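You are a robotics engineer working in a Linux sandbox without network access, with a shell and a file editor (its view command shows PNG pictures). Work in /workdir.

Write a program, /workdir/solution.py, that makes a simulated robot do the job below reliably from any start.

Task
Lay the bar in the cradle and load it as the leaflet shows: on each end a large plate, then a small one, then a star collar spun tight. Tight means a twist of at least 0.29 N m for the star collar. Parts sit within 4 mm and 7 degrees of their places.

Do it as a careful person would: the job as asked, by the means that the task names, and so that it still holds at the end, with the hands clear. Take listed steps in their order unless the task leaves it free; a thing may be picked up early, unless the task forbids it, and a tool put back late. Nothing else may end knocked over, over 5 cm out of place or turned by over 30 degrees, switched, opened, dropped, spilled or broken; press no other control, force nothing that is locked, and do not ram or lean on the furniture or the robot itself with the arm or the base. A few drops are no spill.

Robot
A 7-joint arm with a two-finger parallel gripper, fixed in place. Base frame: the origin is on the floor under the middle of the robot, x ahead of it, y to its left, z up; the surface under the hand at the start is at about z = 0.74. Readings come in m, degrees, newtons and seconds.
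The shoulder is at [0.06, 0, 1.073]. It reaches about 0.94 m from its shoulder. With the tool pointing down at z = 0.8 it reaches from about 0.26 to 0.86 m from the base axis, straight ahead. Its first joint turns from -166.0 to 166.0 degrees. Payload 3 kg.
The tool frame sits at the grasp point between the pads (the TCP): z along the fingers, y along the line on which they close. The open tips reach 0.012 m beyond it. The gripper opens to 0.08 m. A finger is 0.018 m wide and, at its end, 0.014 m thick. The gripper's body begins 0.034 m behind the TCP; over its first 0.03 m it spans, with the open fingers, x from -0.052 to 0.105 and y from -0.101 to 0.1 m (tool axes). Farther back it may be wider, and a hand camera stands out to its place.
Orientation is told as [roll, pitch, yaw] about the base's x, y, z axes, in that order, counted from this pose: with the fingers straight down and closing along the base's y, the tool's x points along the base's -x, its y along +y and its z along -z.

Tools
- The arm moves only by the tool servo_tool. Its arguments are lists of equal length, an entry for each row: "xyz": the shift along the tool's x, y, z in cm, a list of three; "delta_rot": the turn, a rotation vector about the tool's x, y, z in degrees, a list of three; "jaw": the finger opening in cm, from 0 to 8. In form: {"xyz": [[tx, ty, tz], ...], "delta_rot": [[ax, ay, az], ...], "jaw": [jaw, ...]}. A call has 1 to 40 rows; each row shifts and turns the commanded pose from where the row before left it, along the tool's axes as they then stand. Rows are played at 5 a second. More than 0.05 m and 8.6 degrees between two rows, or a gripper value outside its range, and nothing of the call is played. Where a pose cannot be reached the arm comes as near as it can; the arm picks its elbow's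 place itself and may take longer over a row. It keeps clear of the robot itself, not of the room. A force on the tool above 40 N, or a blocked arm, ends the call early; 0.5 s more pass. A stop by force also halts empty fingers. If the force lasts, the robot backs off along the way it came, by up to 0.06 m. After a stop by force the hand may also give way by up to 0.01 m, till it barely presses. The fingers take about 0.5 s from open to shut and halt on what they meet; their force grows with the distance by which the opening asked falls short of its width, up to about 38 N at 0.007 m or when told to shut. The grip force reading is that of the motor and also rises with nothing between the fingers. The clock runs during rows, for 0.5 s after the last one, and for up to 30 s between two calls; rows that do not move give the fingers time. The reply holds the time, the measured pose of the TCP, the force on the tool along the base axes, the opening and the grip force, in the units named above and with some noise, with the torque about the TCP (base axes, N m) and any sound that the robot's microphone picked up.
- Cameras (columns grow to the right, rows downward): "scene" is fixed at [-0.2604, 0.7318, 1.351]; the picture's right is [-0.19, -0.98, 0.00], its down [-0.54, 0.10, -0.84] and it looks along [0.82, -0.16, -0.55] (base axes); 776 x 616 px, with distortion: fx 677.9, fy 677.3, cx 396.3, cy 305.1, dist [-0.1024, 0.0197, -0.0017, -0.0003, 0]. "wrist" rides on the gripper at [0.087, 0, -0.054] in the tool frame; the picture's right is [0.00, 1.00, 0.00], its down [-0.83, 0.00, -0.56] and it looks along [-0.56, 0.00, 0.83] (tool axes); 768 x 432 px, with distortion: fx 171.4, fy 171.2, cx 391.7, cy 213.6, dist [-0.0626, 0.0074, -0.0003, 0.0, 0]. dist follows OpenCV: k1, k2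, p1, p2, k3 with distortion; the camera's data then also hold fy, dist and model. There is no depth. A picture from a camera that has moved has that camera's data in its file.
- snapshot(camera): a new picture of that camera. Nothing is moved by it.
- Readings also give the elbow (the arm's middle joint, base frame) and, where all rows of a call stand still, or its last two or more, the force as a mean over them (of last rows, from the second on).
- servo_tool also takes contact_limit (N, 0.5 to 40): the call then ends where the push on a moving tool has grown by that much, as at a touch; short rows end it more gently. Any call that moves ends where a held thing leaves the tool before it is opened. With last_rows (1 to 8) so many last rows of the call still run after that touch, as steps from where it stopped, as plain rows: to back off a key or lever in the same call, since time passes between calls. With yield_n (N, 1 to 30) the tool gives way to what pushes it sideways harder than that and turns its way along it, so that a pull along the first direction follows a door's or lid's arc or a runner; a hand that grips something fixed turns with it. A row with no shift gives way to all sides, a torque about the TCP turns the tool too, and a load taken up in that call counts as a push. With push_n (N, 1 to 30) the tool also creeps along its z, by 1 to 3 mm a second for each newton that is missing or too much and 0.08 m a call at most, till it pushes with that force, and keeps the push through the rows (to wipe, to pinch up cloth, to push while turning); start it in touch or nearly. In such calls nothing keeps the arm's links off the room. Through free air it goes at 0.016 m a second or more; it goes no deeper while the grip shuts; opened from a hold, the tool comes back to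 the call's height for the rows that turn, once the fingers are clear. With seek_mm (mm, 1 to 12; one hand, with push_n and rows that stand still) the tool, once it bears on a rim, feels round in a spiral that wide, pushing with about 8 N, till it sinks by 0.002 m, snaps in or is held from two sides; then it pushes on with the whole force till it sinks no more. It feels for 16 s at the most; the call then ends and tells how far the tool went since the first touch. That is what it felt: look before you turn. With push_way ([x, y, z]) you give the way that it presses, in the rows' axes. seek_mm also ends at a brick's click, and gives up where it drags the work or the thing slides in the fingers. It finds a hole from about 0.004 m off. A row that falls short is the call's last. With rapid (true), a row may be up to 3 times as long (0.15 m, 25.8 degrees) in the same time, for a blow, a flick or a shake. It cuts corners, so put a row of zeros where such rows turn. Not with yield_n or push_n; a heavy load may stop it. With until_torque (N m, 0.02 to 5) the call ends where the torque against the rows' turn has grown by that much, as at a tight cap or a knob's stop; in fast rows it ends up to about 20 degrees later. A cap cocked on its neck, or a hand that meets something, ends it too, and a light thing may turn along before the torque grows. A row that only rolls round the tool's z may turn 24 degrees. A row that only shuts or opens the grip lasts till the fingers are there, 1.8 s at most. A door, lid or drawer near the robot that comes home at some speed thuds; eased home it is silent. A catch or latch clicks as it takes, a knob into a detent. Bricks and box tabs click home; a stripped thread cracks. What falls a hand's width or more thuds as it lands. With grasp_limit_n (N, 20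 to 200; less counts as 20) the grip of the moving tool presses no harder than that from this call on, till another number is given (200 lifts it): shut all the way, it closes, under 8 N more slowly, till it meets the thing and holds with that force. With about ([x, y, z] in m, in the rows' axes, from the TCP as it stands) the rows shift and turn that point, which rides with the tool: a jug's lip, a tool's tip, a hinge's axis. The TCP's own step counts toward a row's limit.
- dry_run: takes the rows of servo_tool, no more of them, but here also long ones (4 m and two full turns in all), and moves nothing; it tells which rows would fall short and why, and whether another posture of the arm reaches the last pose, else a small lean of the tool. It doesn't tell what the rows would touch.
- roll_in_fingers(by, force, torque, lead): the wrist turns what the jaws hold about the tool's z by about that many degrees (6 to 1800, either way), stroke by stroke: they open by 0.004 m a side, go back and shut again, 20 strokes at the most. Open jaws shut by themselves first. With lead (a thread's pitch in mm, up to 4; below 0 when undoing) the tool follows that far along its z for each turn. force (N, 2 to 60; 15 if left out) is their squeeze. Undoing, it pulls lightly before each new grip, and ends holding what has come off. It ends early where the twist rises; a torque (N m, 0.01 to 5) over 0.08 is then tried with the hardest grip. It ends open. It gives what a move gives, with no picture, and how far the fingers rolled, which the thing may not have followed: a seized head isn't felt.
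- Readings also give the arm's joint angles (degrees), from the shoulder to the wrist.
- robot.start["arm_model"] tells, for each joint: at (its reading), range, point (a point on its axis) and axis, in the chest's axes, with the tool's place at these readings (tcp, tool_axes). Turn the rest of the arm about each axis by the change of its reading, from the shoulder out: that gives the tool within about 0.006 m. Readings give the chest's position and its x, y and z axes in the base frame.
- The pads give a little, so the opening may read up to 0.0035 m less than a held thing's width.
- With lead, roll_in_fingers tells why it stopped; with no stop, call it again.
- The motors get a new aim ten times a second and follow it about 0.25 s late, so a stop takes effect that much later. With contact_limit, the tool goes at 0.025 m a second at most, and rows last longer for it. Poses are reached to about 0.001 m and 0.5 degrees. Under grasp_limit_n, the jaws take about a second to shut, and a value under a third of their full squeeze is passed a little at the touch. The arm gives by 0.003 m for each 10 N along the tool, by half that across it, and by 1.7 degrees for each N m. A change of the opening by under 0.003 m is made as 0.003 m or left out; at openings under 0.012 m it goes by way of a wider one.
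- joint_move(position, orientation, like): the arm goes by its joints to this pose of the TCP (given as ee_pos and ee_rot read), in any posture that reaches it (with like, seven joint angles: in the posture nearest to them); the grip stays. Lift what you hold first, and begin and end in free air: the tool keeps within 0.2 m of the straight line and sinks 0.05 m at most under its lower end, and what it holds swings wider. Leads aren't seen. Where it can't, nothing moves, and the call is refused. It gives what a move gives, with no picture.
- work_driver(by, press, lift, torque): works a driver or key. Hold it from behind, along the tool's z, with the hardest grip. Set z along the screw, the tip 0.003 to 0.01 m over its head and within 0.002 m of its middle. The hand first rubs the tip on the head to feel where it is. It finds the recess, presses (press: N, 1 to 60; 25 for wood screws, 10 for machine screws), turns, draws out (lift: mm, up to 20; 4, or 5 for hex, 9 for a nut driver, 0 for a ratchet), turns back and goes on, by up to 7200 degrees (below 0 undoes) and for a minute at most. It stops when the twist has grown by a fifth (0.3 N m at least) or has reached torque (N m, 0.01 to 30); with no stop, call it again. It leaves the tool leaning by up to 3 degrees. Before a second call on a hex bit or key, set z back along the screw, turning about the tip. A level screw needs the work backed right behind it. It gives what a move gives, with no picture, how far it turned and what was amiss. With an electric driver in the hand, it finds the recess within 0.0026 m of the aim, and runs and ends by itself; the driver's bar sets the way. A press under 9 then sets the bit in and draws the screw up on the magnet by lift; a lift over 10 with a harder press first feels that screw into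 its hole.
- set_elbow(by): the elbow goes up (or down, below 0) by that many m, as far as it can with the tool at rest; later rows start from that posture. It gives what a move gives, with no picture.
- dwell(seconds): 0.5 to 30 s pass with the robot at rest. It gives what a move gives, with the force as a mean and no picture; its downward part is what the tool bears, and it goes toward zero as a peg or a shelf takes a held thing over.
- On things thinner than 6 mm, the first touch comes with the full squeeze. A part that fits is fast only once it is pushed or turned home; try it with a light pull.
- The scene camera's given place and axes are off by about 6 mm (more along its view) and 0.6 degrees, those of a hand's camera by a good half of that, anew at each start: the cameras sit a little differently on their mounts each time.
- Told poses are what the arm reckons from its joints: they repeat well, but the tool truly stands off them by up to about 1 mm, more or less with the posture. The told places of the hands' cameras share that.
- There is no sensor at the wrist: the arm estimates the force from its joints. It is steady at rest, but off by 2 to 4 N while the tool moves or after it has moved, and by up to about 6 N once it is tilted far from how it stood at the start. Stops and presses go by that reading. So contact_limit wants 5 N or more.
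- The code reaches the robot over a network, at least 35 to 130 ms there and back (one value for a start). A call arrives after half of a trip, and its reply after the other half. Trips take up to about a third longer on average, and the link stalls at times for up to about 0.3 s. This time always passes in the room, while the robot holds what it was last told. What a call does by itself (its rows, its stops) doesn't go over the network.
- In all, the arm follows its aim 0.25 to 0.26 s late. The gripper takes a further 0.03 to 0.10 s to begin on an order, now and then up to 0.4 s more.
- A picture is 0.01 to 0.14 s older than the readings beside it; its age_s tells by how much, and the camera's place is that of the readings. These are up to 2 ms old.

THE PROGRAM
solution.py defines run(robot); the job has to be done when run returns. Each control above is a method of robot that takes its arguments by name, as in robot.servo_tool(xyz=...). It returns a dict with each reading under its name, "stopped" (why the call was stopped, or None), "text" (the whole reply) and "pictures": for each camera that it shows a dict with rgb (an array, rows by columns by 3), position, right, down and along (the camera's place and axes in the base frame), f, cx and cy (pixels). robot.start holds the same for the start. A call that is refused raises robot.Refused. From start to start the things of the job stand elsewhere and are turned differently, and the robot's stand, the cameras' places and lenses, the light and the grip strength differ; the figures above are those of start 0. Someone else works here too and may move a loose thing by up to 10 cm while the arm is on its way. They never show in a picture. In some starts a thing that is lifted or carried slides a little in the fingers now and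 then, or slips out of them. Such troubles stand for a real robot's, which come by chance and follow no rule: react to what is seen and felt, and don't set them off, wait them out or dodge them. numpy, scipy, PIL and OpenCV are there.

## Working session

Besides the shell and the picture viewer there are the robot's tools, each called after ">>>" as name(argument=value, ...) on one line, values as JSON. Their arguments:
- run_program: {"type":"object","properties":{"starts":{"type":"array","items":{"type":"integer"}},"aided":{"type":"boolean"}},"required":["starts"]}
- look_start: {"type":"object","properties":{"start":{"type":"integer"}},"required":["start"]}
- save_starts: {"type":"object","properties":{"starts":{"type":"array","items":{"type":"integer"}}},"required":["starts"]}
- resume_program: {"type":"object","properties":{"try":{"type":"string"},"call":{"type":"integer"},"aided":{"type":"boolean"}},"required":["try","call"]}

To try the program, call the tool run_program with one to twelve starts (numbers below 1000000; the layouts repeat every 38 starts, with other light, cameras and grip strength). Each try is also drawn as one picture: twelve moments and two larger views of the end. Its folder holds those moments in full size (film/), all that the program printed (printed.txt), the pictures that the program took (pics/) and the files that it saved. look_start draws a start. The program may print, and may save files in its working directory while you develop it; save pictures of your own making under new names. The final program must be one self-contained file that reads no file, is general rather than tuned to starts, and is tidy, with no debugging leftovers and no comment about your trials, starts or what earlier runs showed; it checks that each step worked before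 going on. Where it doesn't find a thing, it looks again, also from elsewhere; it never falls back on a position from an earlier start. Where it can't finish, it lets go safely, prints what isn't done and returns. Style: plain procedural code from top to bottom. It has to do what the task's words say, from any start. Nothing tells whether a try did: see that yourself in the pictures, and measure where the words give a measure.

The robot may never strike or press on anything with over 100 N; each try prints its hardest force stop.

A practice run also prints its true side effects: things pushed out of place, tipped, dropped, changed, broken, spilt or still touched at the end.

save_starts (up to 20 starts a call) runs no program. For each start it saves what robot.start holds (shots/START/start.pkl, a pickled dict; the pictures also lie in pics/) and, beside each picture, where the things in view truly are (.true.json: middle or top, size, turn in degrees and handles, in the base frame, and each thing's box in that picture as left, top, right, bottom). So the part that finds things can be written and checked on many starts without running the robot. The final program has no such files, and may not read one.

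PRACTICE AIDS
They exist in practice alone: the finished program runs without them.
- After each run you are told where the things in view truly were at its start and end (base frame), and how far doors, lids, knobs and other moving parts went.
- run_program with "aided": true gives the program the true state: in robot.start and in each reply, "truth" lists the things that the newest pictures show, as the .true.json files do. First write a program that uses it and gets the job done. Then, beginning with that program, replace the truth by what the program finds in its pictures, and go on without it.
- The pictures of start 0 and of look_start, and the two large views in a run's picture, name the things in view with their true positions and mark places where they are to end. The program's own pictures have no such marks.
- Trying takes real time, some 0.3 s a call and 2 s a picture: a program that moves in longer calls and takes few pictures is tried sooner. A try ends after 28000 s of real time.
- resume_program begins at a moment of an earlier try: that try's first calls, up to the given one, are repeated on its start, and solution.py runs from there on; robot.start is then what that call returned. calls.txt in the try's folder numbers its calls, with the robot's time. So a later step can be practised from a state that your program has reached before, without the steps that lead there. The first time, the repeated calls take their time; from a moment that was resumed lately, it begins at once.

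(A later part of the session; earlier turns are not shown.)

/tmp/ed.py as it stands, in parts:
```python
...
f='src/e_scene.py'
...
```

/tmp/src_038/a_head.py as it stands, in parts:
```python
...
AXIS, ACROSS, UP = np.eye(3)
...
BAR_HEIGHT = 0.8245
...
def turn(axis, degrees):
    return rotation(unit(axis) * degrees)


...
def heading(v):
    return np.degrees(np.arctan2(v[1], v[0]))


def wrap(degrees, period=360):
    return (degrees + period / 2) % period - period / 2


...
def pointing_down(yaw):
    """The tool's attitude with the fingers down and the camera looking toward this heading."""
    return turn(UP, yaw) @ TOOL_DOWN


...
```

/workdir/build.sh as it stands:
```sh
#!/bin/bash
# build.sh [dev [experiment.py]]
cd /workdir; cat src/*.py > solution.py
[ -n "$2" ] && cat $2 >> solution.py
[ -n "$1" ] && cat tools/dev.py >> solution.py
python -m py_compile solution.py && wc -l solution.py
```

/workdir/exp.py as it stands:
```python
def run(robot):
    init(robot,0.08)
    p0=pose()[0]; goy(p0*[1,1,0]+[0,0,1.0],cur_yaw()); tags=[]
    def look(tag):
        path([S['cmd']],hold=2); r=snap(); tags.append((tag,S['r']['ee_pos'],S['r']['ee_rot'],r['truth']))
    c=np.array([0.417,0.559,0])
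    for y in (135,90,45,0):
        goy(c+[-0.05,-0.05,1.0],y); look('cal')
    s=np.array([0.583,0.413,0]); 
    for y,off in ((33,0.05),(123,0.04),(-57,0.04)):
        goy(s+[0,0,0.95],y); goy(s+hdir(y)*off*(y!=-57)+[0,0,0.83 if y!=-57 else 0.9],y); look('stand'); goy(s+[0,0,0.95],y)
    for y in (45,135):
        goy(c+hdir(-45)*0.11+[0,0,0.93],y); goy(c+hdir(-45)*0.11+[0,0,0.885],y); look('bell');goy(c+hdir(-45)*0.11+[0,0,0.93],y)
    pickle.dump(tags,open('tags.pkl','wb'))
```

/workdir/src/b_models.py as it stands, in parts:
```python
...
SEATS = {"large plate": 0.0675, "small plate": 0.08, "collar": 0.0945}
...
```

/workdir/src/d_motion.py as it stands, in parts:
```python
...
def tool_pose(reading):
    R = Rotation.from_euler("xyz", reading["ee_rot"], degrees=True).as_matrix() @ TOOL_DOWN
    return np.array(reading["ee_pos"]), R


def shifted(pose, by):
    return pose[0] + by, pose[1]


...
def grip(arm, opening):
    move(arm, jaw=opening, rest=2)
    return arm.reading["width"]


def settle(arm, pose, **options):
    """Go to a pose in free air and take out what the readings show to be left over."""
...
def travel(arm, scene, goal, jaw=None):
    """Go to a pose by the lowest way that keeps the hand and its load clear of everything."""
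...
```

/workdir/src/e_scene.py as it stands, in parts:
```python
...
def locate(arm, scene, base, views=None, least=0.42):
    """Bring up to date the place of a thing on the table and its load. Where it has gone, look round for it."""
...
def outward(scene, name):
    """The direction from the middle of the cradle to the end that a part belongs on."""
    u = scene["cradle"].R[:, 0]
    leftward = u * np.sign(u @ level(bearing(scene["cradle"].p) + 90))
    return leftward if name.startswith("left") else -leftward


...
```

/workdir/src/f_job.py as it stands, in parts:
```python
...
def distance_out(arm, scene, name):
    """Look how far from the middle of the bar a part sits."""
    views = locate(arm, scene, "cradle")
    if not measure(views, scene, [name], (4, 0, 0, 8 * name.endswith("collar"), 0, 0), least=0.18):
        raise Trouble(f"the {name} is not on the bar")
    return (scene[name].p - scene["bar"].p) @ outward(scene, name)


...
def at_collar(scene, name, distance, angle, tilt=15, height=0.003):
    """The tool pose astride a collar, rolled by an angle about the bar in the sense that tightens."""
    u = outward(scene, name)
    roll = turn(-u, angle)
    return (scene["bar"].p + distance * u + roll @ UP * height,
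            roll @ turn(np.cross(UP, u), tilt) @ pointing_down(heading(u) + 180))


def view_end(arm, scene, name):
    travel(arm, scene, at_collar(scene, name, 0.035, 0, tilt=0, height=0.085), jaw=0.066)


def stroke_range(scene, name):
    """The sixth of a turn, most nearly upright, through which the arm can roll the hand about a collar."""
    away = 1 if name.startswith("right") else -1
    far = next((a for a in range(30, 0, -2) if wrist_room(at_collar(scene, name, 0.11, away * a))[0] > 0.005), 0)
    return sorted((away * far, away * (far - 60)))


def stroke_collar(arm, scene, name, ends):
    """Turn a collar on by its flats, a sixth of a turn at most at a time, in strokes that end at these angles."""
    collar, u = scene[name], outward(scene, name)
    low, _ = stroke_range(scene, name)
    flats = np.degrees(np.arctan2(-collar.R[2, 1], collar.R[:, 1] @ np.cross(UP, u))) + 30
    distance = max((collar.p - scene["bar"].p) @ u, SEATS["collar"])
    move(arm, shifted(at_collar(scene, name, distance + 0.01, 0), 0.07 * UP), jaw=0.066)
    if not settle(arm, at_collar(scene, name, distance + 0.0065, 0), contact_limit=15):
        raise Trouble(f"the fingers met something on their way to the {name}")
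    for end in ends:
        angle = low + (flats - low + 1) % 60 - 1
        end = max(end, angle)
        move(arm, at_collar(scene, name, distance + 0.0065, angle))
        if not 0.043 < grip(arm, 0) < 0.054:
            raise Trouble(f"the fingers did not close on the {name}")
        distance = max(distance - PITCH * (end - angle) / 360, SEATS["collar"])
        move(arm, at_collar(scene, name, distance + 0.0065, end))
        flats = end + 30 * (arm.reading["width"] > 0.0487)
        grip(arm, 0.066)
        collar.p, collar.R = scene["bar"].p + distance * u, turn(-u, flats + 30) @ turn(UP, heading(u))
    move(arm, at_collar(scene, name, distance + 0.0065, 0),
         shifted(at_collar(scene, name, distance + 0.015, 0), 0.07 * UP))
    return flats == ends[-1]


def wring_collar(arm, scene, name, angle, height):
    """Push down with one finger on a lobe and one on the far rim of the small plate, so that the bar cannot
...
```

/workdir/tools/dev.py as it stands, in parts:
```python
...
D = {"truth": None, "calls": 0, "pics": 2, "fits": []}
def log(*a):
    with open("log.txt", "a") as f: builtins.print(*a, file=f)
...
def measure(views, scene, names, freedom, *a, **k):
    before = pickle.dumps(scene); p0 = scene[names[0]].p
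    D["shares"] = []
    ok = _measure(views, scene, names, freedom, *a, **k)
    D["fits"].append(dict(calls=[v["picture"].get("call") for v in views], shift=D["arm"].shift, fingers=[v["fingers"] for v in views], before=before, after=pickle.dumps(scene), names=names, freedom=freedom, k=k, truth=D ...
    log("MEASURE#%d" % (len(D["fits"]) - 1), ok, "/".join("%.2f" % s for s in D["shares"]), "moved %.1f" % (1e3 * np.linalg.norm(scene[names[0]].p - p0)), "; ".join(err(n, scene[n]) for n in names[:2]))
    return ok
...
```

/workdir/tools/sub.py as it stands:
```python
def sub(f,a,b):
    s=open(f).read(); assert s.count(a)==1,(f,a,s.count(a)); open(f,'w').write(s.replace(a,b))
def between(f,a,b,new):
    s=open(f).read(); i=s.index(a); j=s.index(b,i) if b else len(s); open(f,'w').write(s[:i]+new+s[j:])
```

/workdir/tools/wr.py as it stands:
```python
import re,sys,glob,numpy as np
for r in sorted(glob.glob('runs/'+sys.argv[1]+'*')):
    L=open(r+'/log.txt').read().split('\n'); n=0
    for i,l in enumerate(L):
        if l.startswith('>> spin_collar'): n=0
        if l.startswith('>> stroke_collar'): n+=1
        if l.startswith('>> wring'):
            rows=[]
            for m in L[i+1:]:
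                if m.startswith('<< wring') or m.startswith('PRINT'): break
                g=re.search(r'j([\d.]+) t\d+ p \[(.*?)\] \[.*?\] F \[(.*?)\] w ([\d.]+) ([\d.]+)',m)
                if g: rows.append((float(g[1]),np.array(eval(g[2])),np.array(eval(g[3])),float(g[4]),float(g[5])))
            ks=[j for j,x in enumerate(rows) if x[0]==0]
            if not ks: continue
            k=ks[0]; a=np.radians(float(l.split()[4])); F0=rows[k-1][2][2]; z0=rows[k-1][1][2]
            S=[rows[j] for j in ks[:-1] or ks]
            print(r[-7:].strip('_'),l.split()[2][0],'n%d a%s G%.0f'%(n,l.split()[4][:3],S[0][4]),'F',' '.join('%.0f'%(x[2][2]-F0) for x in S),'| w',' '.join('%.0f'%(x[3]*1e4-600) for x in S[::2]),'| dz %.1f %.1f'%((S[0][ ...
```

```bash
cd /workdir && python tools/wr.py 039_start3; python tools/wr.py 039_start6 | head -30; grep -n "wring_collar\|spin_collar" runs/039_start30/log.txt | head -20; cat tools/exp_thread.py | head -40
```

```text
start30 r n4 a-16 G33 F 0 3 7 10 14 17 20 | w 39 35 35 32 | dz -0.4 -2.1
start30 r n5 a-14 G34 F -0 4 7 11 14 18 19 20 21 | w 26 26 23 20 23 | dz -0.8 -5.3
start30 r n6 a-16 G34 F 0 4 8 11 15 16 16 21 | w 20 20 20 17 | dz -0.4 -3.8
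start30 l n4 a2 G34 F -1 3 6 11 14 18 22 | w 17 17 14 14 | dz 1.3 0.7
start30 l n5 a2 G34 F 1 6 11 14 16 21 | w -2 -2 -2 | dz 1.9 1.6
start30 l n6 a2 G34 F 1 5 8 12 17 18 18 20 | w 20 20 17 11 | dz 0.2 -4.4
start60 r n4 a0 G21 F -1 4 5 9 12 12 13 13 15 15 16 | w 44 40 36 29 25 14 | dz -0.3 -10.6
start60 r n5 a0 G21 F 4 7 10 14 18 21 | w 3 3 3 | dz 1.6 1.3
start60 r n6 a0 G21 F -1 5 8 11 14 14 15 18 18 15 15 | w 22 22 22 18 22 18 | dz -0.1 -11.4
start60 r n7 a0 G21 F 0 4 8 11 14 16 15 15 18 20 | w 44 44 40 40 40 | dz -0.1 -5.9
start60 l n4 a0 G21 F 2 8 13 18 23 | w 25 25 25 | dz 1.4 1.0
start60 l n5 a0 G21 F -1 5 10 15 19 17 18 17 15 | w 40 40 40 33 7 | dz -0.5 -11.4
start60 l n6 a0 G21 F 2 4 9 15 15 19 13 16 20 13 | w 36 36 33 14 11 | dz 0.1 -12.8
start62 r n4 a-12 G38 F -2 1 5 9 14 16 21 | w -5 -5 -5 -5 | dz -0.3 -0.6
start62 r n5 a-12 G38 F -0 4 6 10 14 17 21 | w 9 9 9 9 | dz -0.6 -0.8
start62 r n6 a-12 G38 F -2 2 6 9 13 16 20 | w 33 33 33 33 | dz -0.5 -0.8
start62 l n4 a0 G38 F 3 8 12 16 20 25 | w 9 9 9 | dz 1.4 1.2
start62 l n5 a0 G38 F -1 3 7 12 16 20 22 | w 30 30 30 26 | dz 0.6 -0.5
start62 l n6 a0 G38 F 3 7 12 16 21 | w -2 -2 -2 | dz 2.0 2.2
start65 r n4 a0 G37 F -0 3 7 10 14 15 18 20 22 | w 43 40 40 34 30 | dz 0.1 -3.4
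start65 r n5 a0 G37 F 4 8 12 15 19 23 | w -10 -10 -10 | dz 1.6 1.4
start65 r n6 a0 G37 F 0 4 8 11 15 19 23 | w 28 28 28 26 | dz 0.0 -0.2
start65 l n4 a0 G37 F 1 4 10 15 19 21 | w 40 40 40 | dz 0.1 -0.9
start65 l n5 a0 G38 F 2 7 11 16 19 24 | w 1 -2 -2 | dz 1.1 0.9
start65 l n6 a0 G37 F 2 6 11 16 21 | w 1 1 1 | dz 1.3 1.1
start66 r n4 a-22 G22 F -0 3 8 11 14 17 | w -1 -3 -1 | dz 0.2 -1.0
start66 r n5 a-24 G22 F -3 1 5 9 10 11 12 14 13 15 13 | w 48 44 40 38 38 36 | dz -0.2 -11.3
start66 r n6 a-24 G22 F 0 2 6 12 15 17 | w -3 -3 -5 | dz -0.2 -0.7
start66 r n7 a-24 G22 F 2 4 8 12 15 18 | w -22 -24 -24 | dz 0.4 -1.7
start66 l n4 a0 G22 F -0 4 8 11 15 19 19 12 17 20 12 | w 44 44 44 40 40 36 | dz 0.4 -15.2
start66 l n5 a0 G22 F -1 3 6 9 10 11 12 12 7 | w 31 27 23 17 -15 | dz -0.1 -13.2
start66 l n10 a0 G22 F 0 5 9 13 16 20 16 18 22 | w 25 25 23 25 21 | dz 0.4 -7.6
start66 l n11 a0 G22 F 0 5 8 12 13 17 20 9 | w 42 42 40 42 | dz 0.4 -10.7
start67 r n4 a0 G24 F -1 3 7 11 14 14 17 12 13 16 14 | w 40 40 40 40 32 19 | dz 0.2 -10.3
start67 r n5 a0 G24 F 0 4 8 12 14 16 15 17 20 | w 24 24 24 22 22 | dz -0.1 -4.6
start67 r n6 a0 G24 F 3 6 10 14 18 20 23 | w 15 15 13 13 | dz 1.9 1.5
329:>> spin_collar right collar call 184
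558:>> wring_collar right collar -16 0.008 call 388
577:<< wring_collar 0.4748404769818892
596:>> wring_collar right collar -14 0.009 call 420
617:<< wring_collar 0.4700298521437707
636:>> wring_collar right collar -16 0.007 call 454
656:<< wring_collar 0.5077378609114045
682:>> spin_collar left collar call 487
911:>> wring_collar left collar 2 0.008 call 691
930:<< wring_collar 0.5118566734463927
949:>> wring_collar left collar 2 0.009 call 723
967:<< wring_collar 0.4823989135900424
986:>> wring_collar left collar 2 0.007 call 754
1006:<< wring_collar 0.46474391044143026
def push_home(c,u,ye,frm,to,name):
    goy(c+u*(frm+0.025)+[0,0,0.08],ye,jaw=0.0); goy(c+u*(frm+0.025)+[0,0,0.029],ye)
    goy(c+u*(to+0.012)+[0,0,0.029],ye,step=0.004,contact_limit=10,tag='push'); snap(); rel(name,c,u); rel('bar',c,u)
    goy(pose()[0]+u*0.006,ye); goy(pose()[0]+[0,0,0.08],ye); snap(); rel(name,c,u)
def plate(name,c,e,a,near,h,stop,w):
    u=hdir(e)
    p,_=find(name,near); y=near_yaw(a-90,p); ye=y+e-a
    goy(p*[1,1,0]+[0,0,0.93],y,jaw=0.036); snap(); p,_=find(name,near)
    goy(p*[1,1,0]+[0,0,0.88],y);goy(p+[0,0,h],y,hold=2)
    jaw(0,5); goy(p*[1,1,0]+[0,0,0.92],y,hold=3,tag='lift')
    q=c+u*0.125
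    goy(q+[0,0,0.09],ye); goy(q+[0,0,h],ye,hold=3); snap(); rel(name,c,u)
    d=find(name,q)[0]-q; d-=u*(d@u)
    goy(q+[0,0,h]-d,ye,hold=3); snap(); rel(name,c,u)
    goy(c+u*stop+[0,0,h]-d,ye,step=0.004,contact_limit=10,tag='insert'); snap(); rel(name,c,u); rel('bar',c,u)
    jaw(w,4); goy(pose()[0]+[0,0,0.07],ye); snap(); rel(name,c,u)
    return ye
def run(robot):
    init(robot)
    b,t=find('bar',np.zeros(3)); y=near_yaw(t['yaw']+90,b,mid=90)
    goy(b+[0,0,0.15],y); snap('scene'); b,t=find('bar',b); y=near_yaw(t['yaw']+90,b,mid=90)
    goy(b+[0,0,0.08],y); goy(b+[0,0,0.001],y,hold=2); jaw(0,5); goy(b+[0,0,0.11],y,hold=2)
    c,t=find('cradle',b); c[2]=0.825; e=near_yaw(t['yaw'],c,mid=90)
    goy(c+[0,0,0.05],e); snap('scene');c,t=find('cradle',b); c[2]=0.825; e=near_yaw(t['yaw'],c,mid=90)
    goy(c+[0,0,0.03],e); goy(c-[0,0,0.003],e,step=0.005,contact_limit=12,tag='bar down'); jaw(0.05,4); goy(c+[0,0,0.12],e); snap('scene')
    e-=180; u=hdir(e); rel('bar',c,u)
    near=c+u*0.25
    pl,_=find('large',near); pk,_=find('collar',near); d=pk-pl; a=np.degrees(np.arctan2(d[1],d[0]))
    ye=plate('large',c,e,a,near,0.037,0.068,0.02)
    ye=plate('small',c,e,a,near+u*0.1,0.028,0.099,0.0175)
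    push_home(c,u,ye,0.106,0.086,'small')
    p,_=find('collar',near); y=a+180
    goy(p*[1,1,0]+[0,0,0.93],y,jaw=0.075); snap(); p,_=find('collar',near); goy(p+[0,0,0.005],y,hold=2); snap()
    jaw(0,5); goy(p*[1,1,0]+[0,0,0.9],y,hold=3,tag='lift'); snap()
    ye=e+180; q=c+u*0.128
    goy(q+[0,0,0.08],ye); goy(q+[0,0,0.005],ye,hold=3); snap(); rel('collar',c,u)
    d=find('collar',q)[0]-q; d-=u*(d@u)
    goy(q+[0,0,0.005]-d,ye,hold=3); snap(); rel('collar',c,u)
    goy(c+u*0.1+[0,0,0.005]-d,ye,step=0.002,contact_limit=7,tag='insert'); snap(); rel('collar',c,u); rel('bar',c,u)
    ax=(pose()[0]-c)@u
```

```bash
cd /workdir && python - <<'E'
exec(open('tools/sub.py').read())
sub('src/f_job.py','''        flats = end + 30 * (arm.reading["width"] > 0.0487)
''','''        flats = end + np.interp(arm.reading["width"], (0.0487, 0.0488, 0.0505, 0.052), (0, 6, 15, 30))
''')
E
grep -n "base64" -r tools/*.py tools/*.sh runs/03*/solution.py | cut -c1-150 | head; ls runs/039_start60/*.pkl; sed -n 1,5p runs/039_start60/calls.txt; grep -n "spin_collar" runs/039_start60/log.txt; grep -n "stroke_collar" -A8 runs/039_start66/log.txt | grep -o " j0.0 .* w 0.0[0-9]*" | awk '{print $NF}' | tr '\n' ' '
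```

```text
tools/dev.py:4:import pickle, traceback, builtins, time as _time, base64
runs/031_start37/solution.py:851:import pickle, traceback, builtins, time as _time, base64
runs/032_start0/solution.py:887:import pickle, traceback, builtins, time as _time, base64
runs/032_start1/solution.py:887:import pickle, traceback, builtins, time as _time, base64
runs/032_start10/solution.py:887:import pickle, traceback, builtins, time as _time, base64
runs/032_start16/solution.py:887:import pickle, traceback, builtins, time as _time, base64
runs/032_start17/solution.py:887:import pickle, traceback, builtins, time as _time, base64
runs/032_start18/solution.py:887:import pickle, traceback, builtins, time as _time, base64
runs/032_start2/solution.py:887:import pickle, traceback, builtins, time as _time, base64
runs/032_start23/solution.py:887:import pickle, traceback, builtins, time as _time, base64
runs/039_start60/fits.pkl
runs/039_start60/poses.pkl
runs/039_start60/state_120.pkl
runs/039_start60/state_129.pkl
runs/039_start60/state_141.pkl
runs/039_start60/state_162.pkl
runs/039_start60/state_178.pkl
runs/039_start60/state_504.pkl
runs/039_start60/state_520.pkl
runs/039_start60/state_6.pkl
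runs/039_start60/state_67.pkl
runs/039_start60/state_83.pkl
runs/039_start60/state_99.pkl
1 5.0 s servo_tool
2 5.0 s snapshot
3 7.9 s servo_tool
4 8.0 s snapshot
5 10.8 s servo_tool
308:>> spin_collar right collar call 178
706:>> spin_collar left collar call 520
0.0469 0.0469 0.0469 0.0469 0.0465 0.0465 0.0471 0.0471 0.0467 0.0467 0.05 0.0502 0.0469 0.0469 0.0473 0.0473 0.0469 0.0469 0.0467 0.0467 0.0469 0.0469 0.0485 0.0473 0.0507 0.0507 0.05 0.0502 0.0498 0.0469 0.0507 0.0507 0.0502 0.0503 0.0469 0.0469 
```

```bash
cd /workdir && cat > tools/mkexp.py <<'E'
import sys,base64
run,call,body=sys.argv[1:4]
b=base64.b64encode(open(f'runs/{run}/state_{call}.pkl','rb').read()).decode()
open('/tmp/exp.py','w').write(f'''
def restore(robot):
    a, rest = pickle.loads(base64.b64decode("{b}"))
    arm = SimpleNamespace(robot=robot, reading=robot.start, **a); D["arm"] = arm; D["calls"] = {call}
    return (arm, *rest)
'''+open(body).read())
E
cat > tools/exp_wrench.py <<'E'
def wrench(arm, scene, name, free=None):
    r = arm.reading; u = outward(scene, name); p = np.array(r["ee_pos"]); F = np.array(r["force"]); T = np.array(r["wrist_torque"])
    if free is not None: F, T = F - free[0], T - free[1]
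    return F, T, (T + np.cross(p - scene["bar"].p, F)) @ u
_move = move
W = {"on": None}
def move(arm, *a, **k):
    r = _move(arm, *a, **k)
    if W["on"]:
        scene, name = W["on"]
        if arm.jaw != 0: W["free"] = wrench(arm, scene, name)[:2]
        else:
            F, T, M = wrench(arm, scene, name, W["free"]); u = outward(scene, name)
            log("WRENCH ax %.1f lat %.1f up %.1f  T %s M %.3f w %.4f G %.0f z %.4f" % (F @ u, F @ np.cross(UP, u), F[2], T, M, arm.reading["width"], arm.reading["grip_force"], arm.reading["ee_pos"][2]))
    return r
def experiment(robot):
    arm, scene, _ = restore(robot)
    name = "right collar"; u = outward(scene, name)
    low, high = stroke_range(scene, name)
    view_end(arm, scene, name); distance_out(arm, scene, name)
    W["on"] = scene, name
    for height in (0.008, 0.009, 0.007, 0.01):
        log("WRENCH strokes")
        if stroke_collar(arm, scene, name, [high, high, low + 21]):
            log("WRENCH wring")
            wring_collar(arm, scene, name, low + 30, height)
E
python tools/mkexp.py 039_start60 520 tools/exp_wrench.py && ./build.sh dev /tmp/exp.py
```

```text
1319 solution.py
```

>>> resume_program(try="039_start60", call=520, aided=true)

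```text
start 60: the program ran to its end; ended at 1065 s after 132 calls; force stops 2, the hardest at 40 N; side effects: none; picture: runs/040_start60/film.png
truly, at the start (base frame, m): dumbbell cradle middle [0.511, 0.399, 0.788], turned -155.0 degrees; dumbbell bar middle [0.412, 0.298, 0.762], turned -130.0 degrees; large weight plate middle [0.286, 0.614, 0.794], turned 41.0 degrees; small weight plate middle [0.255, 0.656, 0.784], turned -140.0 degrees; large weight plate middle [0.612, 0.261, 0.794], turned -102.0 degrees; small weight plate middle [0.662, 0.247, 0.784], turned 78.0 degrees; star collar middle [0.22, 0.695, 0.772], turned 124.0 degrees; star collar middle [0.713, 0.238, 0.772], turned -18.0 degrees; plate stand middle [0.254, 0.655, 0.751], turned -50.0 degrees
truly, at the end (base frame, m): dumbbell cradle middle [0.477, 0.396, 0.788], turned 150.0 degrees; dumbbell bar middle [0.478, 0.396, 0.825], turned 60.0 degrees; large weight plate middle [0.42, 0.43, 0.824], turned 60.0 degrees; small weight plate middle [0.409, 0.436, 0.824], turned 60.0 degrees; large weight plate middle [0.537, 0.362, 0.826], turned 60.0 degrees; small weight plate middle [0.547, 0.356, 0.826], turned 60.0 degrees; star collar middle [0.386, 0.449, 0.825], turned -120.0 degrees; star collar middle [0.56, 0.348, 0.825], turned 60.0 degrees; plate stand middle [0.662, 0.248, 0.751], turned -12.0 degrees; leaflet middle [0.619, 0.578, 0.873], turned -45.0 degrees
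calls 652 real 317 r0.53 r0.52 r0.43 r0.55
```

```bash
cd /workdir && grep WRENCH runs/040_start60/log.txt | cut -c8-
```

```text
strokes
ax 0.2 lat -0.1 up 0.3  T [ 0.   -0.05  0.02] M 0.026 w 0.0474 G 20 z 0.8267
ax 2.4 lat 0.4 up -0.7  T [ 0.12  0.21 -0.05] M -0.006 w 0.0470 G 20 z 0.8268
ax 0.4 lat 2.9 up 2.4  T [-0.13  0.08  0.08] M -0.161 w 0.0470 G 21 z 0.8276
ax -0.9 lat 2.7 up 1.2  T [-0.07 -0.02 -0.32] M -0.055 w 0.0470 G 21 z 0.8276
ax -0.3 lat 0.1 up 2.7  T [ 0.01 -0.08  0.07] M 0.047 w 0.0470 G 21 z 0.8274
ax -0.0 lat 3.4 up 2.3  T [ 0.06  0.08 -0.04] M 0.002 w 0.0470 G 21 z 0.8275
wring
ax -0.8 lat -0.4 up 3.5  T [ 0.   -0.05  0.09] M 0.007 w 0.0607 G 21 z 0.8343
ax -2.0 lat -2.1 up 7.8  T [-0.01 -0.04  0.12] M -0.016 w 0.0607 G 21 z 0.8342
ax -2.5 lat -1.1 up 11.3  T [ 0.07 -0.03  0.15] M 0.015 w 0.0607 G 22 z 0.8342
ax -3.1 lat 0.2 up 15.0  T [ 0.14 -0.06  0.15] M 0.054 w 0.0607 G 21 z 0.8341
ax -4.2 lat -1.5 up 19.3  T [ 0.16 -0.07  0.19] M 0.065 w 0.0607 G 21 z 0.8340
ax -4.7 lat -0.2 up 22.8  T [ 0.17 -0.09  0.22] M 0.046 w 0.0607 G 22 z 0.8339
ax -0.8 lat 0.7 up 1.7  T [ 0.   -0.02  0.03] M -0.007 w 0.0607 G 21 z 0.8340
strokes
ax 0.2 lat 0.5 up -0.1  T [-0.07 -0.01 -0.07] M -0.057 w 0.0470 G 20 z 0.8272
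ax -0.6 lat 0.3 up 1.0  T [ 0.19 -0.19 -0.15] M 0.261 w 0.0470 G 21 z 0.8273
ax 0.3 lat 3.7 up 0.3  T [-0.04 -0.03 -0.12] M -0.027 w 0.0470 G 21 z 0.8265
ax -0.9 lat -0.9 up -1.3  T [ 0.22 -0.18 -0.42] M 0.281 w 0.0470 G 21 z 0.8267
ax 0.1 lat 2.2 up 2.4  T [ 0.08 -0.05 -0.09] M 0.086 w 0.0470 G 21 z 0.8272
ax 1.3 lat 2.8 up 0.2  T [ 0.1  -0.01 -0.25] M 0.083 w 0.0470 G 21 z 0.8274
wring
ax -0.5 lat -3.3 up 3.6  T [-0.02  0.11  0.06] M -0.061 w 0.0599 G 21 z 0.8350
ax -1.7 lat -5.4 up 8.0  T [-0.03  0.14  0.06] M -0.091 w 0.0599 G 21 z 0.8350
ax -2.3 lat -4.4 up 11.6  T [-0.02  0.15  0.07] M -0.122 w 0.0599 G 21 z 0.8350
ax -2.8 lat -3.0 up 15.1  T [0.06 0.12 0.13] M -0.076 w 0.0599 G 21 z 0.8349
ax -3.7 lat -4.6 up 19.4  T [0.06 0.11 0.18] M -0.083 w 0.0599 G 21 z 0.8348
ax -3.8 lat -3.4 up 22.7  T [0.07 0.08 0.2 ] M -0.096 w 0.0596 G 21 z 0.8347
ax 0.7 lat -0.0 up 1.4  T [ 0.01  0.12 -0.02] M -0.060 w 0.0596 G 21 z 0.8348
strokes
ax -0.1 lat 0.4 up 0.4  T [-0.06  0.04  0.01] M -0.073 w 0.0477 G 22 z 0.8271
ax -1.0 lat -1.0 up 5.3  T [ 0.12 -0.12 -0.38] M 0.176 w 0.0474 G 20 z 0.8275
ax 0.7 lat -0.5 up 3.1  T [0.11 0.06 0.03] M 0.063 w 0.0470 G 21 z 0.8274
ax 1.9 lat -0.5 up 1.8  T [ 0.48  0.15 -0.15] M 0.345 w 0.0470 G 21 z 0.8273
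ax 0.3 lat -0.7 up -0.1  T [ 0.09 -0.01  0.01] M 0.085 w 0.0481 G 21 z 0.8267
ax -1.0 lat 1.5 up 0.3  T [ 0.28 -0.28 -0.2 ] M 0.378 w 0.0474 G 19 z 0.8271
wring
ax 0.4 lat -0.3 up -0.2  T [ 0.05 -0.02 -0.03] M 0.057 w 0.0644 G 21 z 0.8317
ax -0.6 lat -1.9 up 4.1  T [ 0.06  0.   -0.02] M 0.043 w 0.0644 G 21 z 0.8317
ax -1.0 lat -0.7 up 7.7  T [0.08 0.02 0.  ] M 0.022 w 0.0644 G 21 z 0.8317
ax -1.2 lat 0.7 up 11.2  T [0.1  0.03 0.08] M 0.005 w 0.0644 G 21 z 0.8316
ax -1.8 lat -0.9 up 13.5  T [0.02 0.1  0.19] M -0.103 w 0.0644 G 21 z 0.8308
ax -1.4 lat 1.6 up 14.7  T [0.04 0.11 0.21] M -0.117 w 0.0640 G 21 z 0.8299
ax -2.4 lat 0.6 up 17.6  T [0.08 0.05 0.23] M -0.063 w 0.0640 G 21 z 0.8294
ax -0.4 lat 3.2 up 17.4  T [-0.13  0.27  0.26] M -0.366 w 0.0644 G 21 z 0.8281
ax 0.2 lat 4.3 up 14.7  T [ 0.12 -0.08  0.21] M 0.049 w 0.0640 G 21 z 0.8245
ax 0.6 lat 7.2 up 15.3  T [ 0.2  -0.04  0.16] M 0.105 w 0.0640 G 21 z 0.8227
ax -0.7 lat 5.9 up 18.6  T [ 0.34 -0.2   0.13] M 0.288 w 0.0640 G 21 z 0.8221
ax -1.3 lat -3.3 up 1.8  T [ 0.03 -0.07 -0.16] M 0.042 w 0.0636 G 21 z 0.8220
strokes
ax 1.2 lat 3.9 up 0.2  T [-0.06  0.06  0.01] M -0.094 w 0.0485 G 21 z 0.8275
ax -1.6 lat 2.7 up 2.2  T [ 0.19 -0.19 -0.22] M 0.254 w 0.0477 G 19 z 0.8282
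ax 0.3 lat 2.6 up 1.1  T [-0.05 -0.07 -0.13] M -0.016 w 0.0470 G 21 z 0.8272
ax -1.4 lat -1.0 up 1.2  T [-0.06 -0.3  -0.46] M 0.104 w 0.0470 G 21 z 0.8272
ax 0.2 lat -0.1 up 0.4  T [-0.04  0.08  0.04] M -0.075 w 0.0470 G 21 z 0.8273
ax 2.0 lat 0.3 up 0.1  T [ 0.4  0.2 -0.3] M 0.243 w 0.0470 G 21 z 0.8274
wring
ax -1.0 lat -3.2 up 2.5  T [-0.09  0.05  0.21] M -0.084 w 0.0607 G 22 z 0.8356
ax -1.2 lat -1.4 up 4.2  T [-0.07  0.05  0.21] M -0.097 w 0.0607 G 21 z 0.8355
ax -2.2 lat -3.0 up 8.3  T [-0.06  0.04  0.26] M -0.092 w 0.0607 G 21 z 0.8355
ax -2.8 lat -1.6 up 12.0  T [0.02 0.03 0.31] M -0.058 w 0.0603 G 21 z 0.8354
ax -3.9 lat -3.1 up 16.2  T [0.03 0.02 0.37] M -0.055 w 0.0603 G 21 z 0.8353
ax -4.7 lat -2.4 up 19.8  T [ 0.07 -0.07  0.37] M -0.009 w 0.0603 G 21 z 0.8351
ax -3.9 lat -3.4 up 23.9  T [ 0.09 -0.03  0.39] M -0.030 w 0.0603 G 21 z 0.8349
ax -1.0 lat 0.1 up 0.3  T [-0.11  0.04  0.09] M -0.118 w 0.0603 G 20 z 0.8349
```

```bash
cd /workdir && cat > tools/exp_wrench2.py <<'E'
def wrench(arm, scene, name):
    r = arm.reading; u = outward(scene, name); p = np.array(r["ee_pos"]); F = np.array(r["force"]); T = np.array(r["wrist_torque"])
    return np.array([F @ u, F @ np.cross(UP, u), F[2], (T + np.cross(p - scene["bar"].p, F)) @ u])
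def tr(arm, tag):
    arm.robot.snapshot(camera="scene"); T = D["truth"]; T = (T["things"] if isinstance(T, dict) else T)
    log("WRENCH", tag, [(t["name"][-6:], t["centre"], t["tilt"]) for t in T if "bar" in t["name"] or "cradle" in t["name"]])
def experiment(robot):
    arm, scene, _ = restore(robot)
    name = "right collar"; u = outward(scene, name)
    low, high = stroke_range(scene, name)
    view_end(arm, scene, name); distance_out(arm, scene, name)
    stroke_collar(arm, scene, name, [high, high])
    d = SEATS["collar"] + 0.0065
    move(arm, shifted(at_collar(scene, name, d + 0.004, 0), 0.07 * UP), jaw=0.066); settle(arm, at_collar(scene, name, d, 0))
    for shut in (0, 1, 0, 1):
        move(arm, at_collar(scene, name, d, low))
        if shut: grip(arm, 0)
        rows = []
        for a in np.linspace(low, high, 7)[1:]:
            move(arm, at_collar(scene, name, d, a), rest=2); rows.append(wrench(arm, scene, name))
        log("WRENCH shut", shut, "M", np.array(rows)[:, 3].round(2), "Fz", np.array(rows)[:, 2].round(1), "lat", np.array(rows)[:, 1].round(1), arm.reading["width"])
        grip(arm, 0.066)
    # press on top of the collar with shut fingers to see when the bar levers up
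    move(arm, at_collar(scene, name, d, 0), shifted(at_collar(scene, name, d, 0), 0.07 * UP))
    p, R = at_collar(scene, name, 0.098, 0, tilt=0, height=0.045)
    move(arm, (p + 0.02 * UP, R), jaw=0, rest=2); move(arm, (p, R), rest=1); f0 = wrench(arm, scene, name)
    for depth in np.arange(0.004, 0.03, 0.002):
        move(arm, (p - depth * UP, R), rest=1); f = wrench(arm, scene, name) - f0
        log("WRENCH press", round(depth, 3), f.round(1), arm.reading["ee_pos"][2])
        if f[2] > 33 or arm.reading["ee_pos"][2] < p[2] - 0.016: break
    tr(arm, "end")
    move(arm, (p + 0.03 * UP, R), step=0.004)
E
python tools/mkexp.py 039_start60 520 tools/exp_wrench2.py && ./build.sh dev /tmp/exp.py
```

```text
1325 solution.py
```

>>> resume_program(try="039_start60", call=520, aided=true)

```text
start 60: the program ran to its end; ended at 964 s after 68 calls; force stops 0; side effects: none; picture: runs/041_start60/film.png
truly, at the start (base frame, m): dumbbell cradle middle [0.511, 0.399, 0.788], turned -155.0 degrees; dumbbell bar middle [0.412, 0.298, 0.762], turned -130.0 degrees; large weight plate middle [0.286, 0.614, 0.794], turned 41.0 degrees; small weight plate middle [0.255, 0.656, 0.784], turned -140.0 degrees; large weight plate middle [0.612, 0.261, 0.794], turned -102.0 degrees; small weight plate middle [0.662, 0.247, 0.784], turned 78.0 degrees; star collar middle [0.22, 0.695, 0.772], turned 124.0 degrees; star collar middle [0.713, 0.238, 0.772], turned -18.0 degrees; plate stand middle [0.254, 0.655, 0.751], turned -50.0 degrees
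truly, at the end (base frame, m): dumbbell cradle middle [0.477, 0.396, 0.788], turned 150.0 degrees; dumbbell bar middle [0.478, 0.396, 0.825], turned 60.0 degrees; large weight plate middle [0.419, 0.429, 0.824], turned 60.0 degrees; small weight plate middle [0.408, 0.435, 0.824], turned 60.0 degrees; large weight plate middle [0.537, 0.363, 0.825], turned 60.0 degrees; small weight plate middle [0.547, 0.357, 0.824], turned 60.0 degrees; star collar middle [0.385, 0.448, 0.825], turned 60.0 degrees; star collar middle [0.56, 0.349, 0.825], turned 60.0 degrees; plate stand middle [0.662, 0.248, 0.751], turned -12.0 degrees; leaflet middle [0.619, 0.578, 0.873], turned -45.0 degrees
calls 588 real 160
```

```bash
cd /workdir && grep WRENCH runs/041_start60/log.txt | cut -c8-
```

```text
shut 0 M [ 0.21 -0.03  0.1  -0.06  0.24  0.31] Fz [0.7 0.6 1.1 0.8 0.1 1.3] lat [-1.1  0.4  0.  -0.  -1.5 -1.5] 0.0662
shut 1 M [ 0.23 -0.05  0.08  0.33  0.2   0.28] Fz [2.7 1.7 0.3 0.9 0.5 1.5] lat [2.9 1.9 3.1 1.5 2.3 3.1] 0.0474
shut 0 M [ 0.1  -0.01  0.08  0.15  0.17  0.16] Fz [ 1.   1.7 -0.4 -1.1  0.   0.6] lat [-0.5 -0.9 -0.1 -0.4 -0.6 -1.7] 0.0662
shut 1 M [0.02 0.2  0.12 0.24 0.25 0.33] Fz [2.6 1.5 2.2 1.8 2.  0.5] lat [3.1 1.8 2.2 4.  1.7 3.1] 0.047
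press 0.004 [0.4 0.  0.9 0.1] 0.8657
press 0.006 [ 0.9 -0.   1.3  0.1] 0.8638
press 0.008 [ 0.6 -0.1  1.2  0.1] 0.862
press 0.01 [ 2.1 -0.7  4.6  0.1] 0.8619
press 0.012 [-0.2 -2.1  8.9  0. ] 0.8619
press 0.014 [-0.6 -3.  13.   0.1] 0.8618
press 0.016 [-0.9 -3.4 16.5  0.1] 0.8617
press 0.018 [-1.3 -4.4 20.5  0.1] 0.8617
press 0.02 [-0.1 -5.2 24.   0.1] 0.8617
press 0.022 [-0.7 -6.5 27.6  0.2] 0.8616
press 0.024 [-1.  -7.1 30.9  0.2] 0.8615
press 0.026 [-1.1 -8.  33.3  0.2] 0.8614
end [('cradle', [0.477, 0.396, 0.788], 0), ('ll bar', [0.478, 0.396, 0.825], 90)]
```

```bash
cd /workdir && cat > tools/exp_slide.py <<'E'
def wrench(arm, scene, name):
    r = arm.reading; u = outward(scene, name); p = np.array(r["ee_pos"]); F = np.array(r["force"]); T = np.array(r["wrist_torque"])
    return np.array([F @ u, F @ np.cross(UP, u), F[2], (T + np.cross(p - scene["bar"].p, F)) @ u, 1e3 * (p[2] - BAR_HEIGHT), 1e3 * r["width"], r["grip_force"]])
def show(tag, rows):
    rows = np.array(rows); log("WRENCH", tag, "G %.0f" % rows[0, 6])
    for k, n, f in ((2, "Fz ", "%5.1f"), (1, "lat", "%5.1f"), (4, "z  ", "%5.1f"), (5, "w  ", "%5.1f")): log("WRENCH    ", n, " ".join(f % x for x in rows[:, k]))
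def slide(arm, scene, name, pose, opening, shut, tag, depth=0.02, drop=0.008):
    p, R = pose
    move(arm, (p + 0.06 * UP, R), jaw=opening); settle(arm, (p + 0.006 * UP, R)); move(arm, (p, R), step=0.003, rest=1)
    if shut: grip(arm, 0)
    rows = [wrench(arm, scene, name)]
    for d in np.arange(0.002, depth + 1e-4, 0.002):
        move(arm, (p - d * UP, R), rest=1); rows.append(wrench(arm, scene, name))
        if rows[-1][2] > 34 or rows[0][4] - rows[-1][4] > 1e3 * drop: break
    move(arm, tool_pose(arm.reading), rest=1); grip(arm, opening); move(arm, (p + 0.06 * UP, R)); show(tag, rows)
def experiment(robot):
    arm, scene, _ = restore(robot)
    name = "right collar"; u = outward(scene, name)
    low, high = stroke_range(scene, name)
    view_end(arm, scene, name); distance_out(arm, scene, name)
    stroke_collar(arm, scene, name, [high, low + 30, low + 30])
    log("WRENCH range", low, high)
    slide(arm, scene, name, at_collar(scene, name, 0.090, 0, tilt=20, height=0.006), 0.08, 0, "free", drop=0.006)
    slide(arm, scene, name, at_collar(scene, name, 0.090, 0, tilt=20, height=0.006), 0.08, 1, "plate", drop=0.006)
    slide(arm, scene, name, at_collar(scene, name, 0.090, 0, tilt=20, height=0.006), 0.08, 1, "plate", drop=0.006)
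    stroke_collar(arm, scene, name, [high, 0])
    slide(arm, scene, name, at_collar(scene, name, 0.102, 0, tilt=15, height=-0.001), 0.066, 1, "collar", drop=0.005)
    slide(arm, scene, name, at_collar(scene, name, 0.102, 0, tilt=15, height=-0.001), 0.066, 1, "collar", drop=0.005)
    # drag the shut fingertips along the top of the bar's grip
    R = pointing_down(heading(u)); p = scene["bar"].p + (0.0139 + 0.012 + 0.003) * UP + 0.012 * u
    travel(arm, scene, (p + 0.07 * UP, pointing_down(heading(u) + 180)), jaw=0)
E
python tools/mkexp.py 039_start60 520 tools/exp_slide.py && ./build.sh dev /tmp/exp.py
```

```text
1324 solution.py
```

>>> resume_program(try="039_start60", call=520, aided=true)

```text
start 60: the program ran to its end; ended at 1001 s after 110 calls; force stops 0; side effects: none; picture: runs/042_start60/film.png
truly, at the start (base frame, m): dumbbell cradle middle [0.511, 0.399, 0.788], turned -155.0 degrees; dumbbell bar middle [0.412, 0.298, 0.762], turned -130.0 degrees; large weight plate middle [0.286, 0.614, 0.794], turned 41.0 degrees; small weight plate middle [0.255, 0.656, 0.784], turned -140.0 degrees; large weight plate middle [0.612, 0.261, 0.794], turned -102.0 degrees; small weight plate middle [0.662, 0.247, 0.784], turned 78.0 degrees; star collar middle [0.22, 0.695, 0.772], turned 124.0 degrees; star collar middle [0.713, 0.238, 0.772], turned -18.0 degrees; plate stand middle [0.254, 0.655, 0.751], turned -50.0 degrees
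truly, at the end (base frame, m): dumbbell cradle middle [0.477, 0.396, 0.788], turned 150.0 degrees; dumbbell bar middle [0.478, 0.395, 0.825], turned 60.0 degrees; large weight plate middle [0.419, 0.429, 0.824], turned -120.0 degrees; large weight plate middle [0.536, 0.362, 0.826], turned 60.0 degrees; small weight plate middle [0.547, 0.356, 0.826], turned 60.0 degrees; star collar middle [0.56, 0.348, 0.825], turned 60.0 degrees; leaflet middle [0.619, 0.578, 0.873], turned -45.0 degrees; plate stand middle [0.662, 0.248, 0.751], turned -12.0 degrees; plate stand middle [0.254, 0.655, 0.751], turned -50.0 degrees
calls 630 real 240
```

```bash
cd /workdir && grep WRENCH runs/042_start60/log.txt | cut -c8-
```

```text
range -30 30
free G 0
    Fz    1.8   1.3   1.7   1.4   1.7
    lat  -0.7  -0.7  -0.5  -0.2  -0.2
    z     5.8   3.7   1.6  -0.1  -2.3
    w    79.9  79.9  79.9  79.9  79.9
plate G 21
    Fz    1.2   5.5   9.9  14.1  16.6  17.0  21.0  24.1  14.1
    lat  -0.1  -1.8  -3.5  -5.2  -6.1  -6.5  -6.9  -8.6  -4.5
    z     6.1   6.1   6.1   6.1   5.4   4.0   3.1   3.1  -3.8
    w    72.5  72.5  72.5  72.5  72.5  72.2  72.5  72.5  71.4
plate G 22
    Fz   -0.2   4.1   8.5  12.8  17.0  20.5  19.7  17.7  18.7
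    lat   0.8  -1.3  -2.8  -4.3  -5.9  -4.9  -5.1  -4.4  -5.0
    z     6.0   6.0   6.0   5.9   5.9   5.9   3.9   0.1  -0.9
    w    71.4  71.4  71.4  71.4  71.4  71.4  71.4  71.4  71.4
collar G 21
    Fz    1.7   5.9  10.1  12.7  14.8  17.7  21.8  25.4  25.2  29.5  33.6
    lat  -0.9  -2.5  -4.0  -5.5  -6.0  -7.0  -8.4  -7.3  -5.9  -7.0  -8.7
    z    -0.6  -0.6  -0.7  -1.3  -2.4  -2.6  -2.9  -3.6  -4.7  -4.9  -5.0
    w    50.7  50.7  50.7  50.7  50.7  50.7  50.7  50.7  51.1  51.1  51.1
collar G 21
    Fz    0.8   4.9   9.3  11.5  14.8  16.8  21.0  24.5  26.6  29.2  32.8
    lat  -0.9  -2.4  -4.0  -6.7  -6.3  -6.9  -8.3  -7.4  -8.4  -9.7 -10.0
    z    -1.2  -1.3  -1.3  -2.2  -2.6  -3.1  -3.4  -3.8  -3.9  -5.1  -5.2
    w    50.7  50.7  50.7  50.7  50.7  50.7  50.7  50.7  50.7  51.1  51.1
```

```bash
cd /workdir && cat > tools/exp_sweep.py <<'E'
def wrench(arm, scene, name):
    r = arm.reading; u = outward(scene, name); p = np.array(r["ee_pos"]); F = np.array(r["force"]); T = np.array(r["wrist_torque"])
    return np.array([F @ u, F @ np.cross(UP, u), F[2], (T + np.cross(p - scene["bar"].p, F)) @ u, 1e3 * (p[2] - BAR_HEIGHT), 1e3 * r["width"], r["grip_force"]])
def show(tag, rows):
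    rows = np.array(rows); rows[:, :4] -= rows[0, :4]; rows = rows[1:]; log("WRENCH", tag, "G %.0f" % rows[0, 6])
    for k, n, f in ((2, "Fz ", "%4.0f"), (1, "lat", "%4.0f"), (4, "z  ", "%4.1f"), (5, "w  ", "%4.1f")): log("WRENCH    ", n, " ".join(f % x for x in rows[:, k]))
def phase(arm, scene, name):
    view_end(arm, scene, name); distance_out(arm, scene, name); c, u = scene[name], outward(scene, name)
    return wrap(np.degrees(np.arctan2(-c.R[2, 1], c.R[:, 1] @ np.cross(UP, u))), 60)
def sweep(arm, scene, name, angle, height, side):
    stack = [name.replace("collar", kind) for kind in SEATS]
    before = phase(arm, scene, name)
    views = locate(arm, scene, "cradle")
    u = outward(scene, name)
    for part, seat in zip(stack, SEATS.values()):
        scene[part].p = scene["bar"].p + seat * u
    measure(views, scene, stack, (4, 2, 0, 0, 0, 0), least=0.25)
    roll = turn(-u, angle)
    across, up = roll @ np.cross(UP, u), roll @ UP
    R = roll @ turn(UP, -9) @ turn(np.cross(UP, u), 20) @ pointing_down(heading(u) + 180)
    p = scene[name].p - 0.001 * u - 0.0055 * across + height * up
    move(arm, (p + 0.01 * u + 0.05 * up, R), (p + 0.01 * u + 0.022 * up, R), jaw=0.078, grasp_limit_n=20)
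    settle(arm, (p + 0.012 * up, R))
    move(arm, (p, R), step=0.005, rest=1)
    rows = [wrench(arm, scene, name)]
    move(arm, jaw=0, rest=6); rows.append(wrench(arm, scene, name))
    for depth in np.arange(0.003, 0.03, 0.0015):
        ok = move(arm, (p - depth * up - side * depth * across, R), rest=1); rows.append(wrench(arm, scene, name))
        if not ok or rows[-1][2] - rows[0][2] > 33 or rows[-1][4] < 1: break
    move(arm, tool_pose(arm.reading), rest=1)
    grip(arm, 0.078)
    move(arm, (p + 0.01 * u + 0.05 * up, R), grasp_limit_n=200)
    show("h %.1f side %.1f lobe %.0f -> %.0f" % (1e3 * height, side, before - angle, phase(arm, scene, name) - angle), rows)
def experiment(robot):
    arm, scene, _ = restore(robot)
    name = "right collar"; u = outward(scene, name)
    low, high = stroke_range(scene, name)
    view_end(arm, scene, name); distance_out(arm, scene, name)
    for flats, height, side in PLAN:
        for _ in range(3):
            if stroke_collar(arm, scene, name, [high, high, low + flats]): break
        log("WRENCH theta", flats)
        sweep(arm, scene, name, low + 30, height, side)
E
(echo "PLAN = [(21, 0.011, 0.3), (21, 0.011, 0), (25, 0.011, 0.3), (25, 0.011, 0), (16, 0.011, 0.3), (21, 0.009, 0.3)]"; cat tools/exp_sweep.py) > /tmp/body.py; python tools/mkexp.py 039_start60 520 /tmp/body.py && ./build.sh dev /tmp/exp.py
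```

```text
1337 solution.py
```

>>> resume_program(try="039_start60", call=520, aided=true)

```text
start 60: the program ran to its end; ended at 1232 s after 246 calls; force stops 0; side effects: none; picture: runs/043_start60/film.png
truly, at the start (base frame, m): dumbbell cradle middle [0.511, 0.399, 0.788], turned -155.0 degrees; dumbbell bar middle [0.412, 0.298, 0.762], turned -130.0 degrees; large weight plate middle [0.286, 0.614, 0.794], turned 41.0 degrees; small weight plate middle [0.255, 0.656, 0.784], turned -140.0 degrees; large weight plate middle [0.612, 0.261, 0.794], turned -102.0 degrees; small weight plate middle [0.662, 0.247, 0.784], turned 78.0 degrees; star collar middle [0.22, 0.695, 0.772], turned 124.0 degrees; star collar middle [0.713, 0.238, 0.772], turned -18.0 degrees; plate stand middle [0.254, 0.655, 0.751], turned -50.0 degrees
truly, at the end (base frame, m): dumbbell cradle middle [0.477, 0.396, 0.788], turned 150.0 degrees; dumbbell bar middle [0.478, 0.395, 0.825], turned -120.0 degrees; large weight plate middle [0.419, 0.429, 0.824], turned -120.0 degrees; large weight plate middle [0.536, 0.36, 0.825], turned -120.0 degrees; small weight plate middle [0.546, 0.354, 0.825], turned -120.0 degrees; star collar middle [0.559, 0.348, 0.825], turned -120.0 degrees; leaflet middle [0.619, 0.578, 0.873], turned -45.0 degrees; plate stand middle [0.662, 0.248, 0.751], turned -12.0 degrees; plate stand middle [0.254, 0.655, 0.751], turned -50.0 degrees
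calls 766 real 693
```

```bash
cd /workdir && grep WRENCH runs/043_start60/log.txt | cut -c8-
```

```text
theta 21
h 11.0 side 0.3 lobe 21 -> 21 G 22
    Fz     2    7   10   12   16   18   21   23   24   26   27   30   32   28   31   33
    lat   -1   -2   -1   -2   -1   -1   -0   -1    1    1    3    4    3    7    7    8
    z   11.6 11.6 11.5 11.5 11.4 11.3 11.1 10.8 10.6 10.4  9.3  9.2  9.1  6.5  5.9  5.6
    w   60.3 60.3 60.3 60.3 60.3 59.9 59.9 59.9 59.9 59.9 60.3 59.9 60.3 60.3 60.3 60.3
theta 21
h 11.0 side 0.0 lobe 22 -> 22 G 21
    Fz     3    7   11   14   18   20   24   26   27   29   30   14
    lat   -5   -7   -8   -9  -11  -12  -13  -14  -14  -15  -13   -5
    z   12.0 12.0 11.9 11.9 11.9 11.9 11.6 11.0 10.6 10.1  9.5  0.4
    w   59.6 59.6 59.6 59.6 59.6 59.6 59.6 59.6 59.6 59.6 59.9 61.8
theta 25
h 11.0 side 0.3 lobe 24 -> 22 G 21
    Fz     2    7   10   14   15   19   20   25   26   28   32   34
    lat   -2   -0   -1   -3   -1   -2   -0   -2   -0   -1    1    0
    z   11.9 11.8 11.8 11.8 11.7 11.7 11.6 11.5 11.2 10.9 10.7 10.4
    w   61.1 61.1 61.1 61.1 61.1 61.1 61.1 61.1 61.1 61.1 61.1 61.1
theta 25
h 11.0 side 0.0 lobe 24 -> 24 G 21
    Fz     0    6    9   11   15   17   22   23   24   27   31   33
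    lat   -0   -3   -3   -4   -5   -6   -8   -6   -7   -8   -9  -10
    z   10.4 10.3 10.3 10.3 10.2 10.3 10.1  9.9  9.1  9.0  8.7  8.6
    w   60.7 60.7 60.7 60.7 60.7 60.7 60.7 60.7 60.7 60.7 60.7 60.7
theta 16
h 11.0 side 0.3 lobe 16 -> 15 G 21
    Fz     0    7    8   12   14   18   18   18   15   17   14   17   12
    lat   -1   -3   -1   -2   -0   -2    1    0    2    4    5    5    9
    z   11.3 11.3 11.3 11.2 11.2 11.1 10.7  9.4  6.3  6.0  3.8  3.5  0.0
    w   62.9 62.9 62.9 62.9 62.5 62.5 62.9 62.9 63.3 62.9 62.9 62.9 62.5
theta 21
h 9.0 side 0.3 lobe 20 -> 19 G 21
    Fz     7   11   14   16   20   22   25   27   29   30   34
    lat   -4   -4   -3   -4   -3   -4   -3   -4   -2   -2   -0
    z   11.7 11.7 11.6 11.6 11.6 11.5 11.4 11.1 10.9 10.4 10.1
    w   61.1 61.1 61.1 61.1 61.1 61.1 61.1 61.1 61.1 61.1 61.1
```

```bash
cd /workdir && grep -n ">> spin_collar\|>> wring\|>> stroke" runs/039_start62/log.txt | tail -12; ls runs/039_start62/*.pkl | tr '\n' ' '
```

```text
552:>> stroke_collar right collar call 400
570:>> wring_collar right collar -12 0.007 call 416
615:>> spin_collar left collar call 448
622:>> stroke_collar left collar call 450
690:>> stroke_collar left collar call 512
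758:>> stroke_collar left collar call 574
826:>> stroke_collar left collar call 636
844:>> wring_collar left collar 0 0.008 call 652
863:>> stroke_collar left collar call 667
881:>> wring_collar left collar 0 0.009 call 683
901:>> stroke_collar left collar call 699
919:>> wring_collar left collar 0 0.007 call 715
runs/039_start62/fits.pkl runs/039_start62/state_111.pkl runs/039_start62/state_132.pkl runs/039_start62/state_148.pkl runs/039_start62/state_432.pkl runs/039_start62/state_448.pkl runs/039_start62/state_58.pkl runs/039_start62/state_6.pkl runs/039_start62/state_74.pkl runs/039_start62/state_90.pkl 
```

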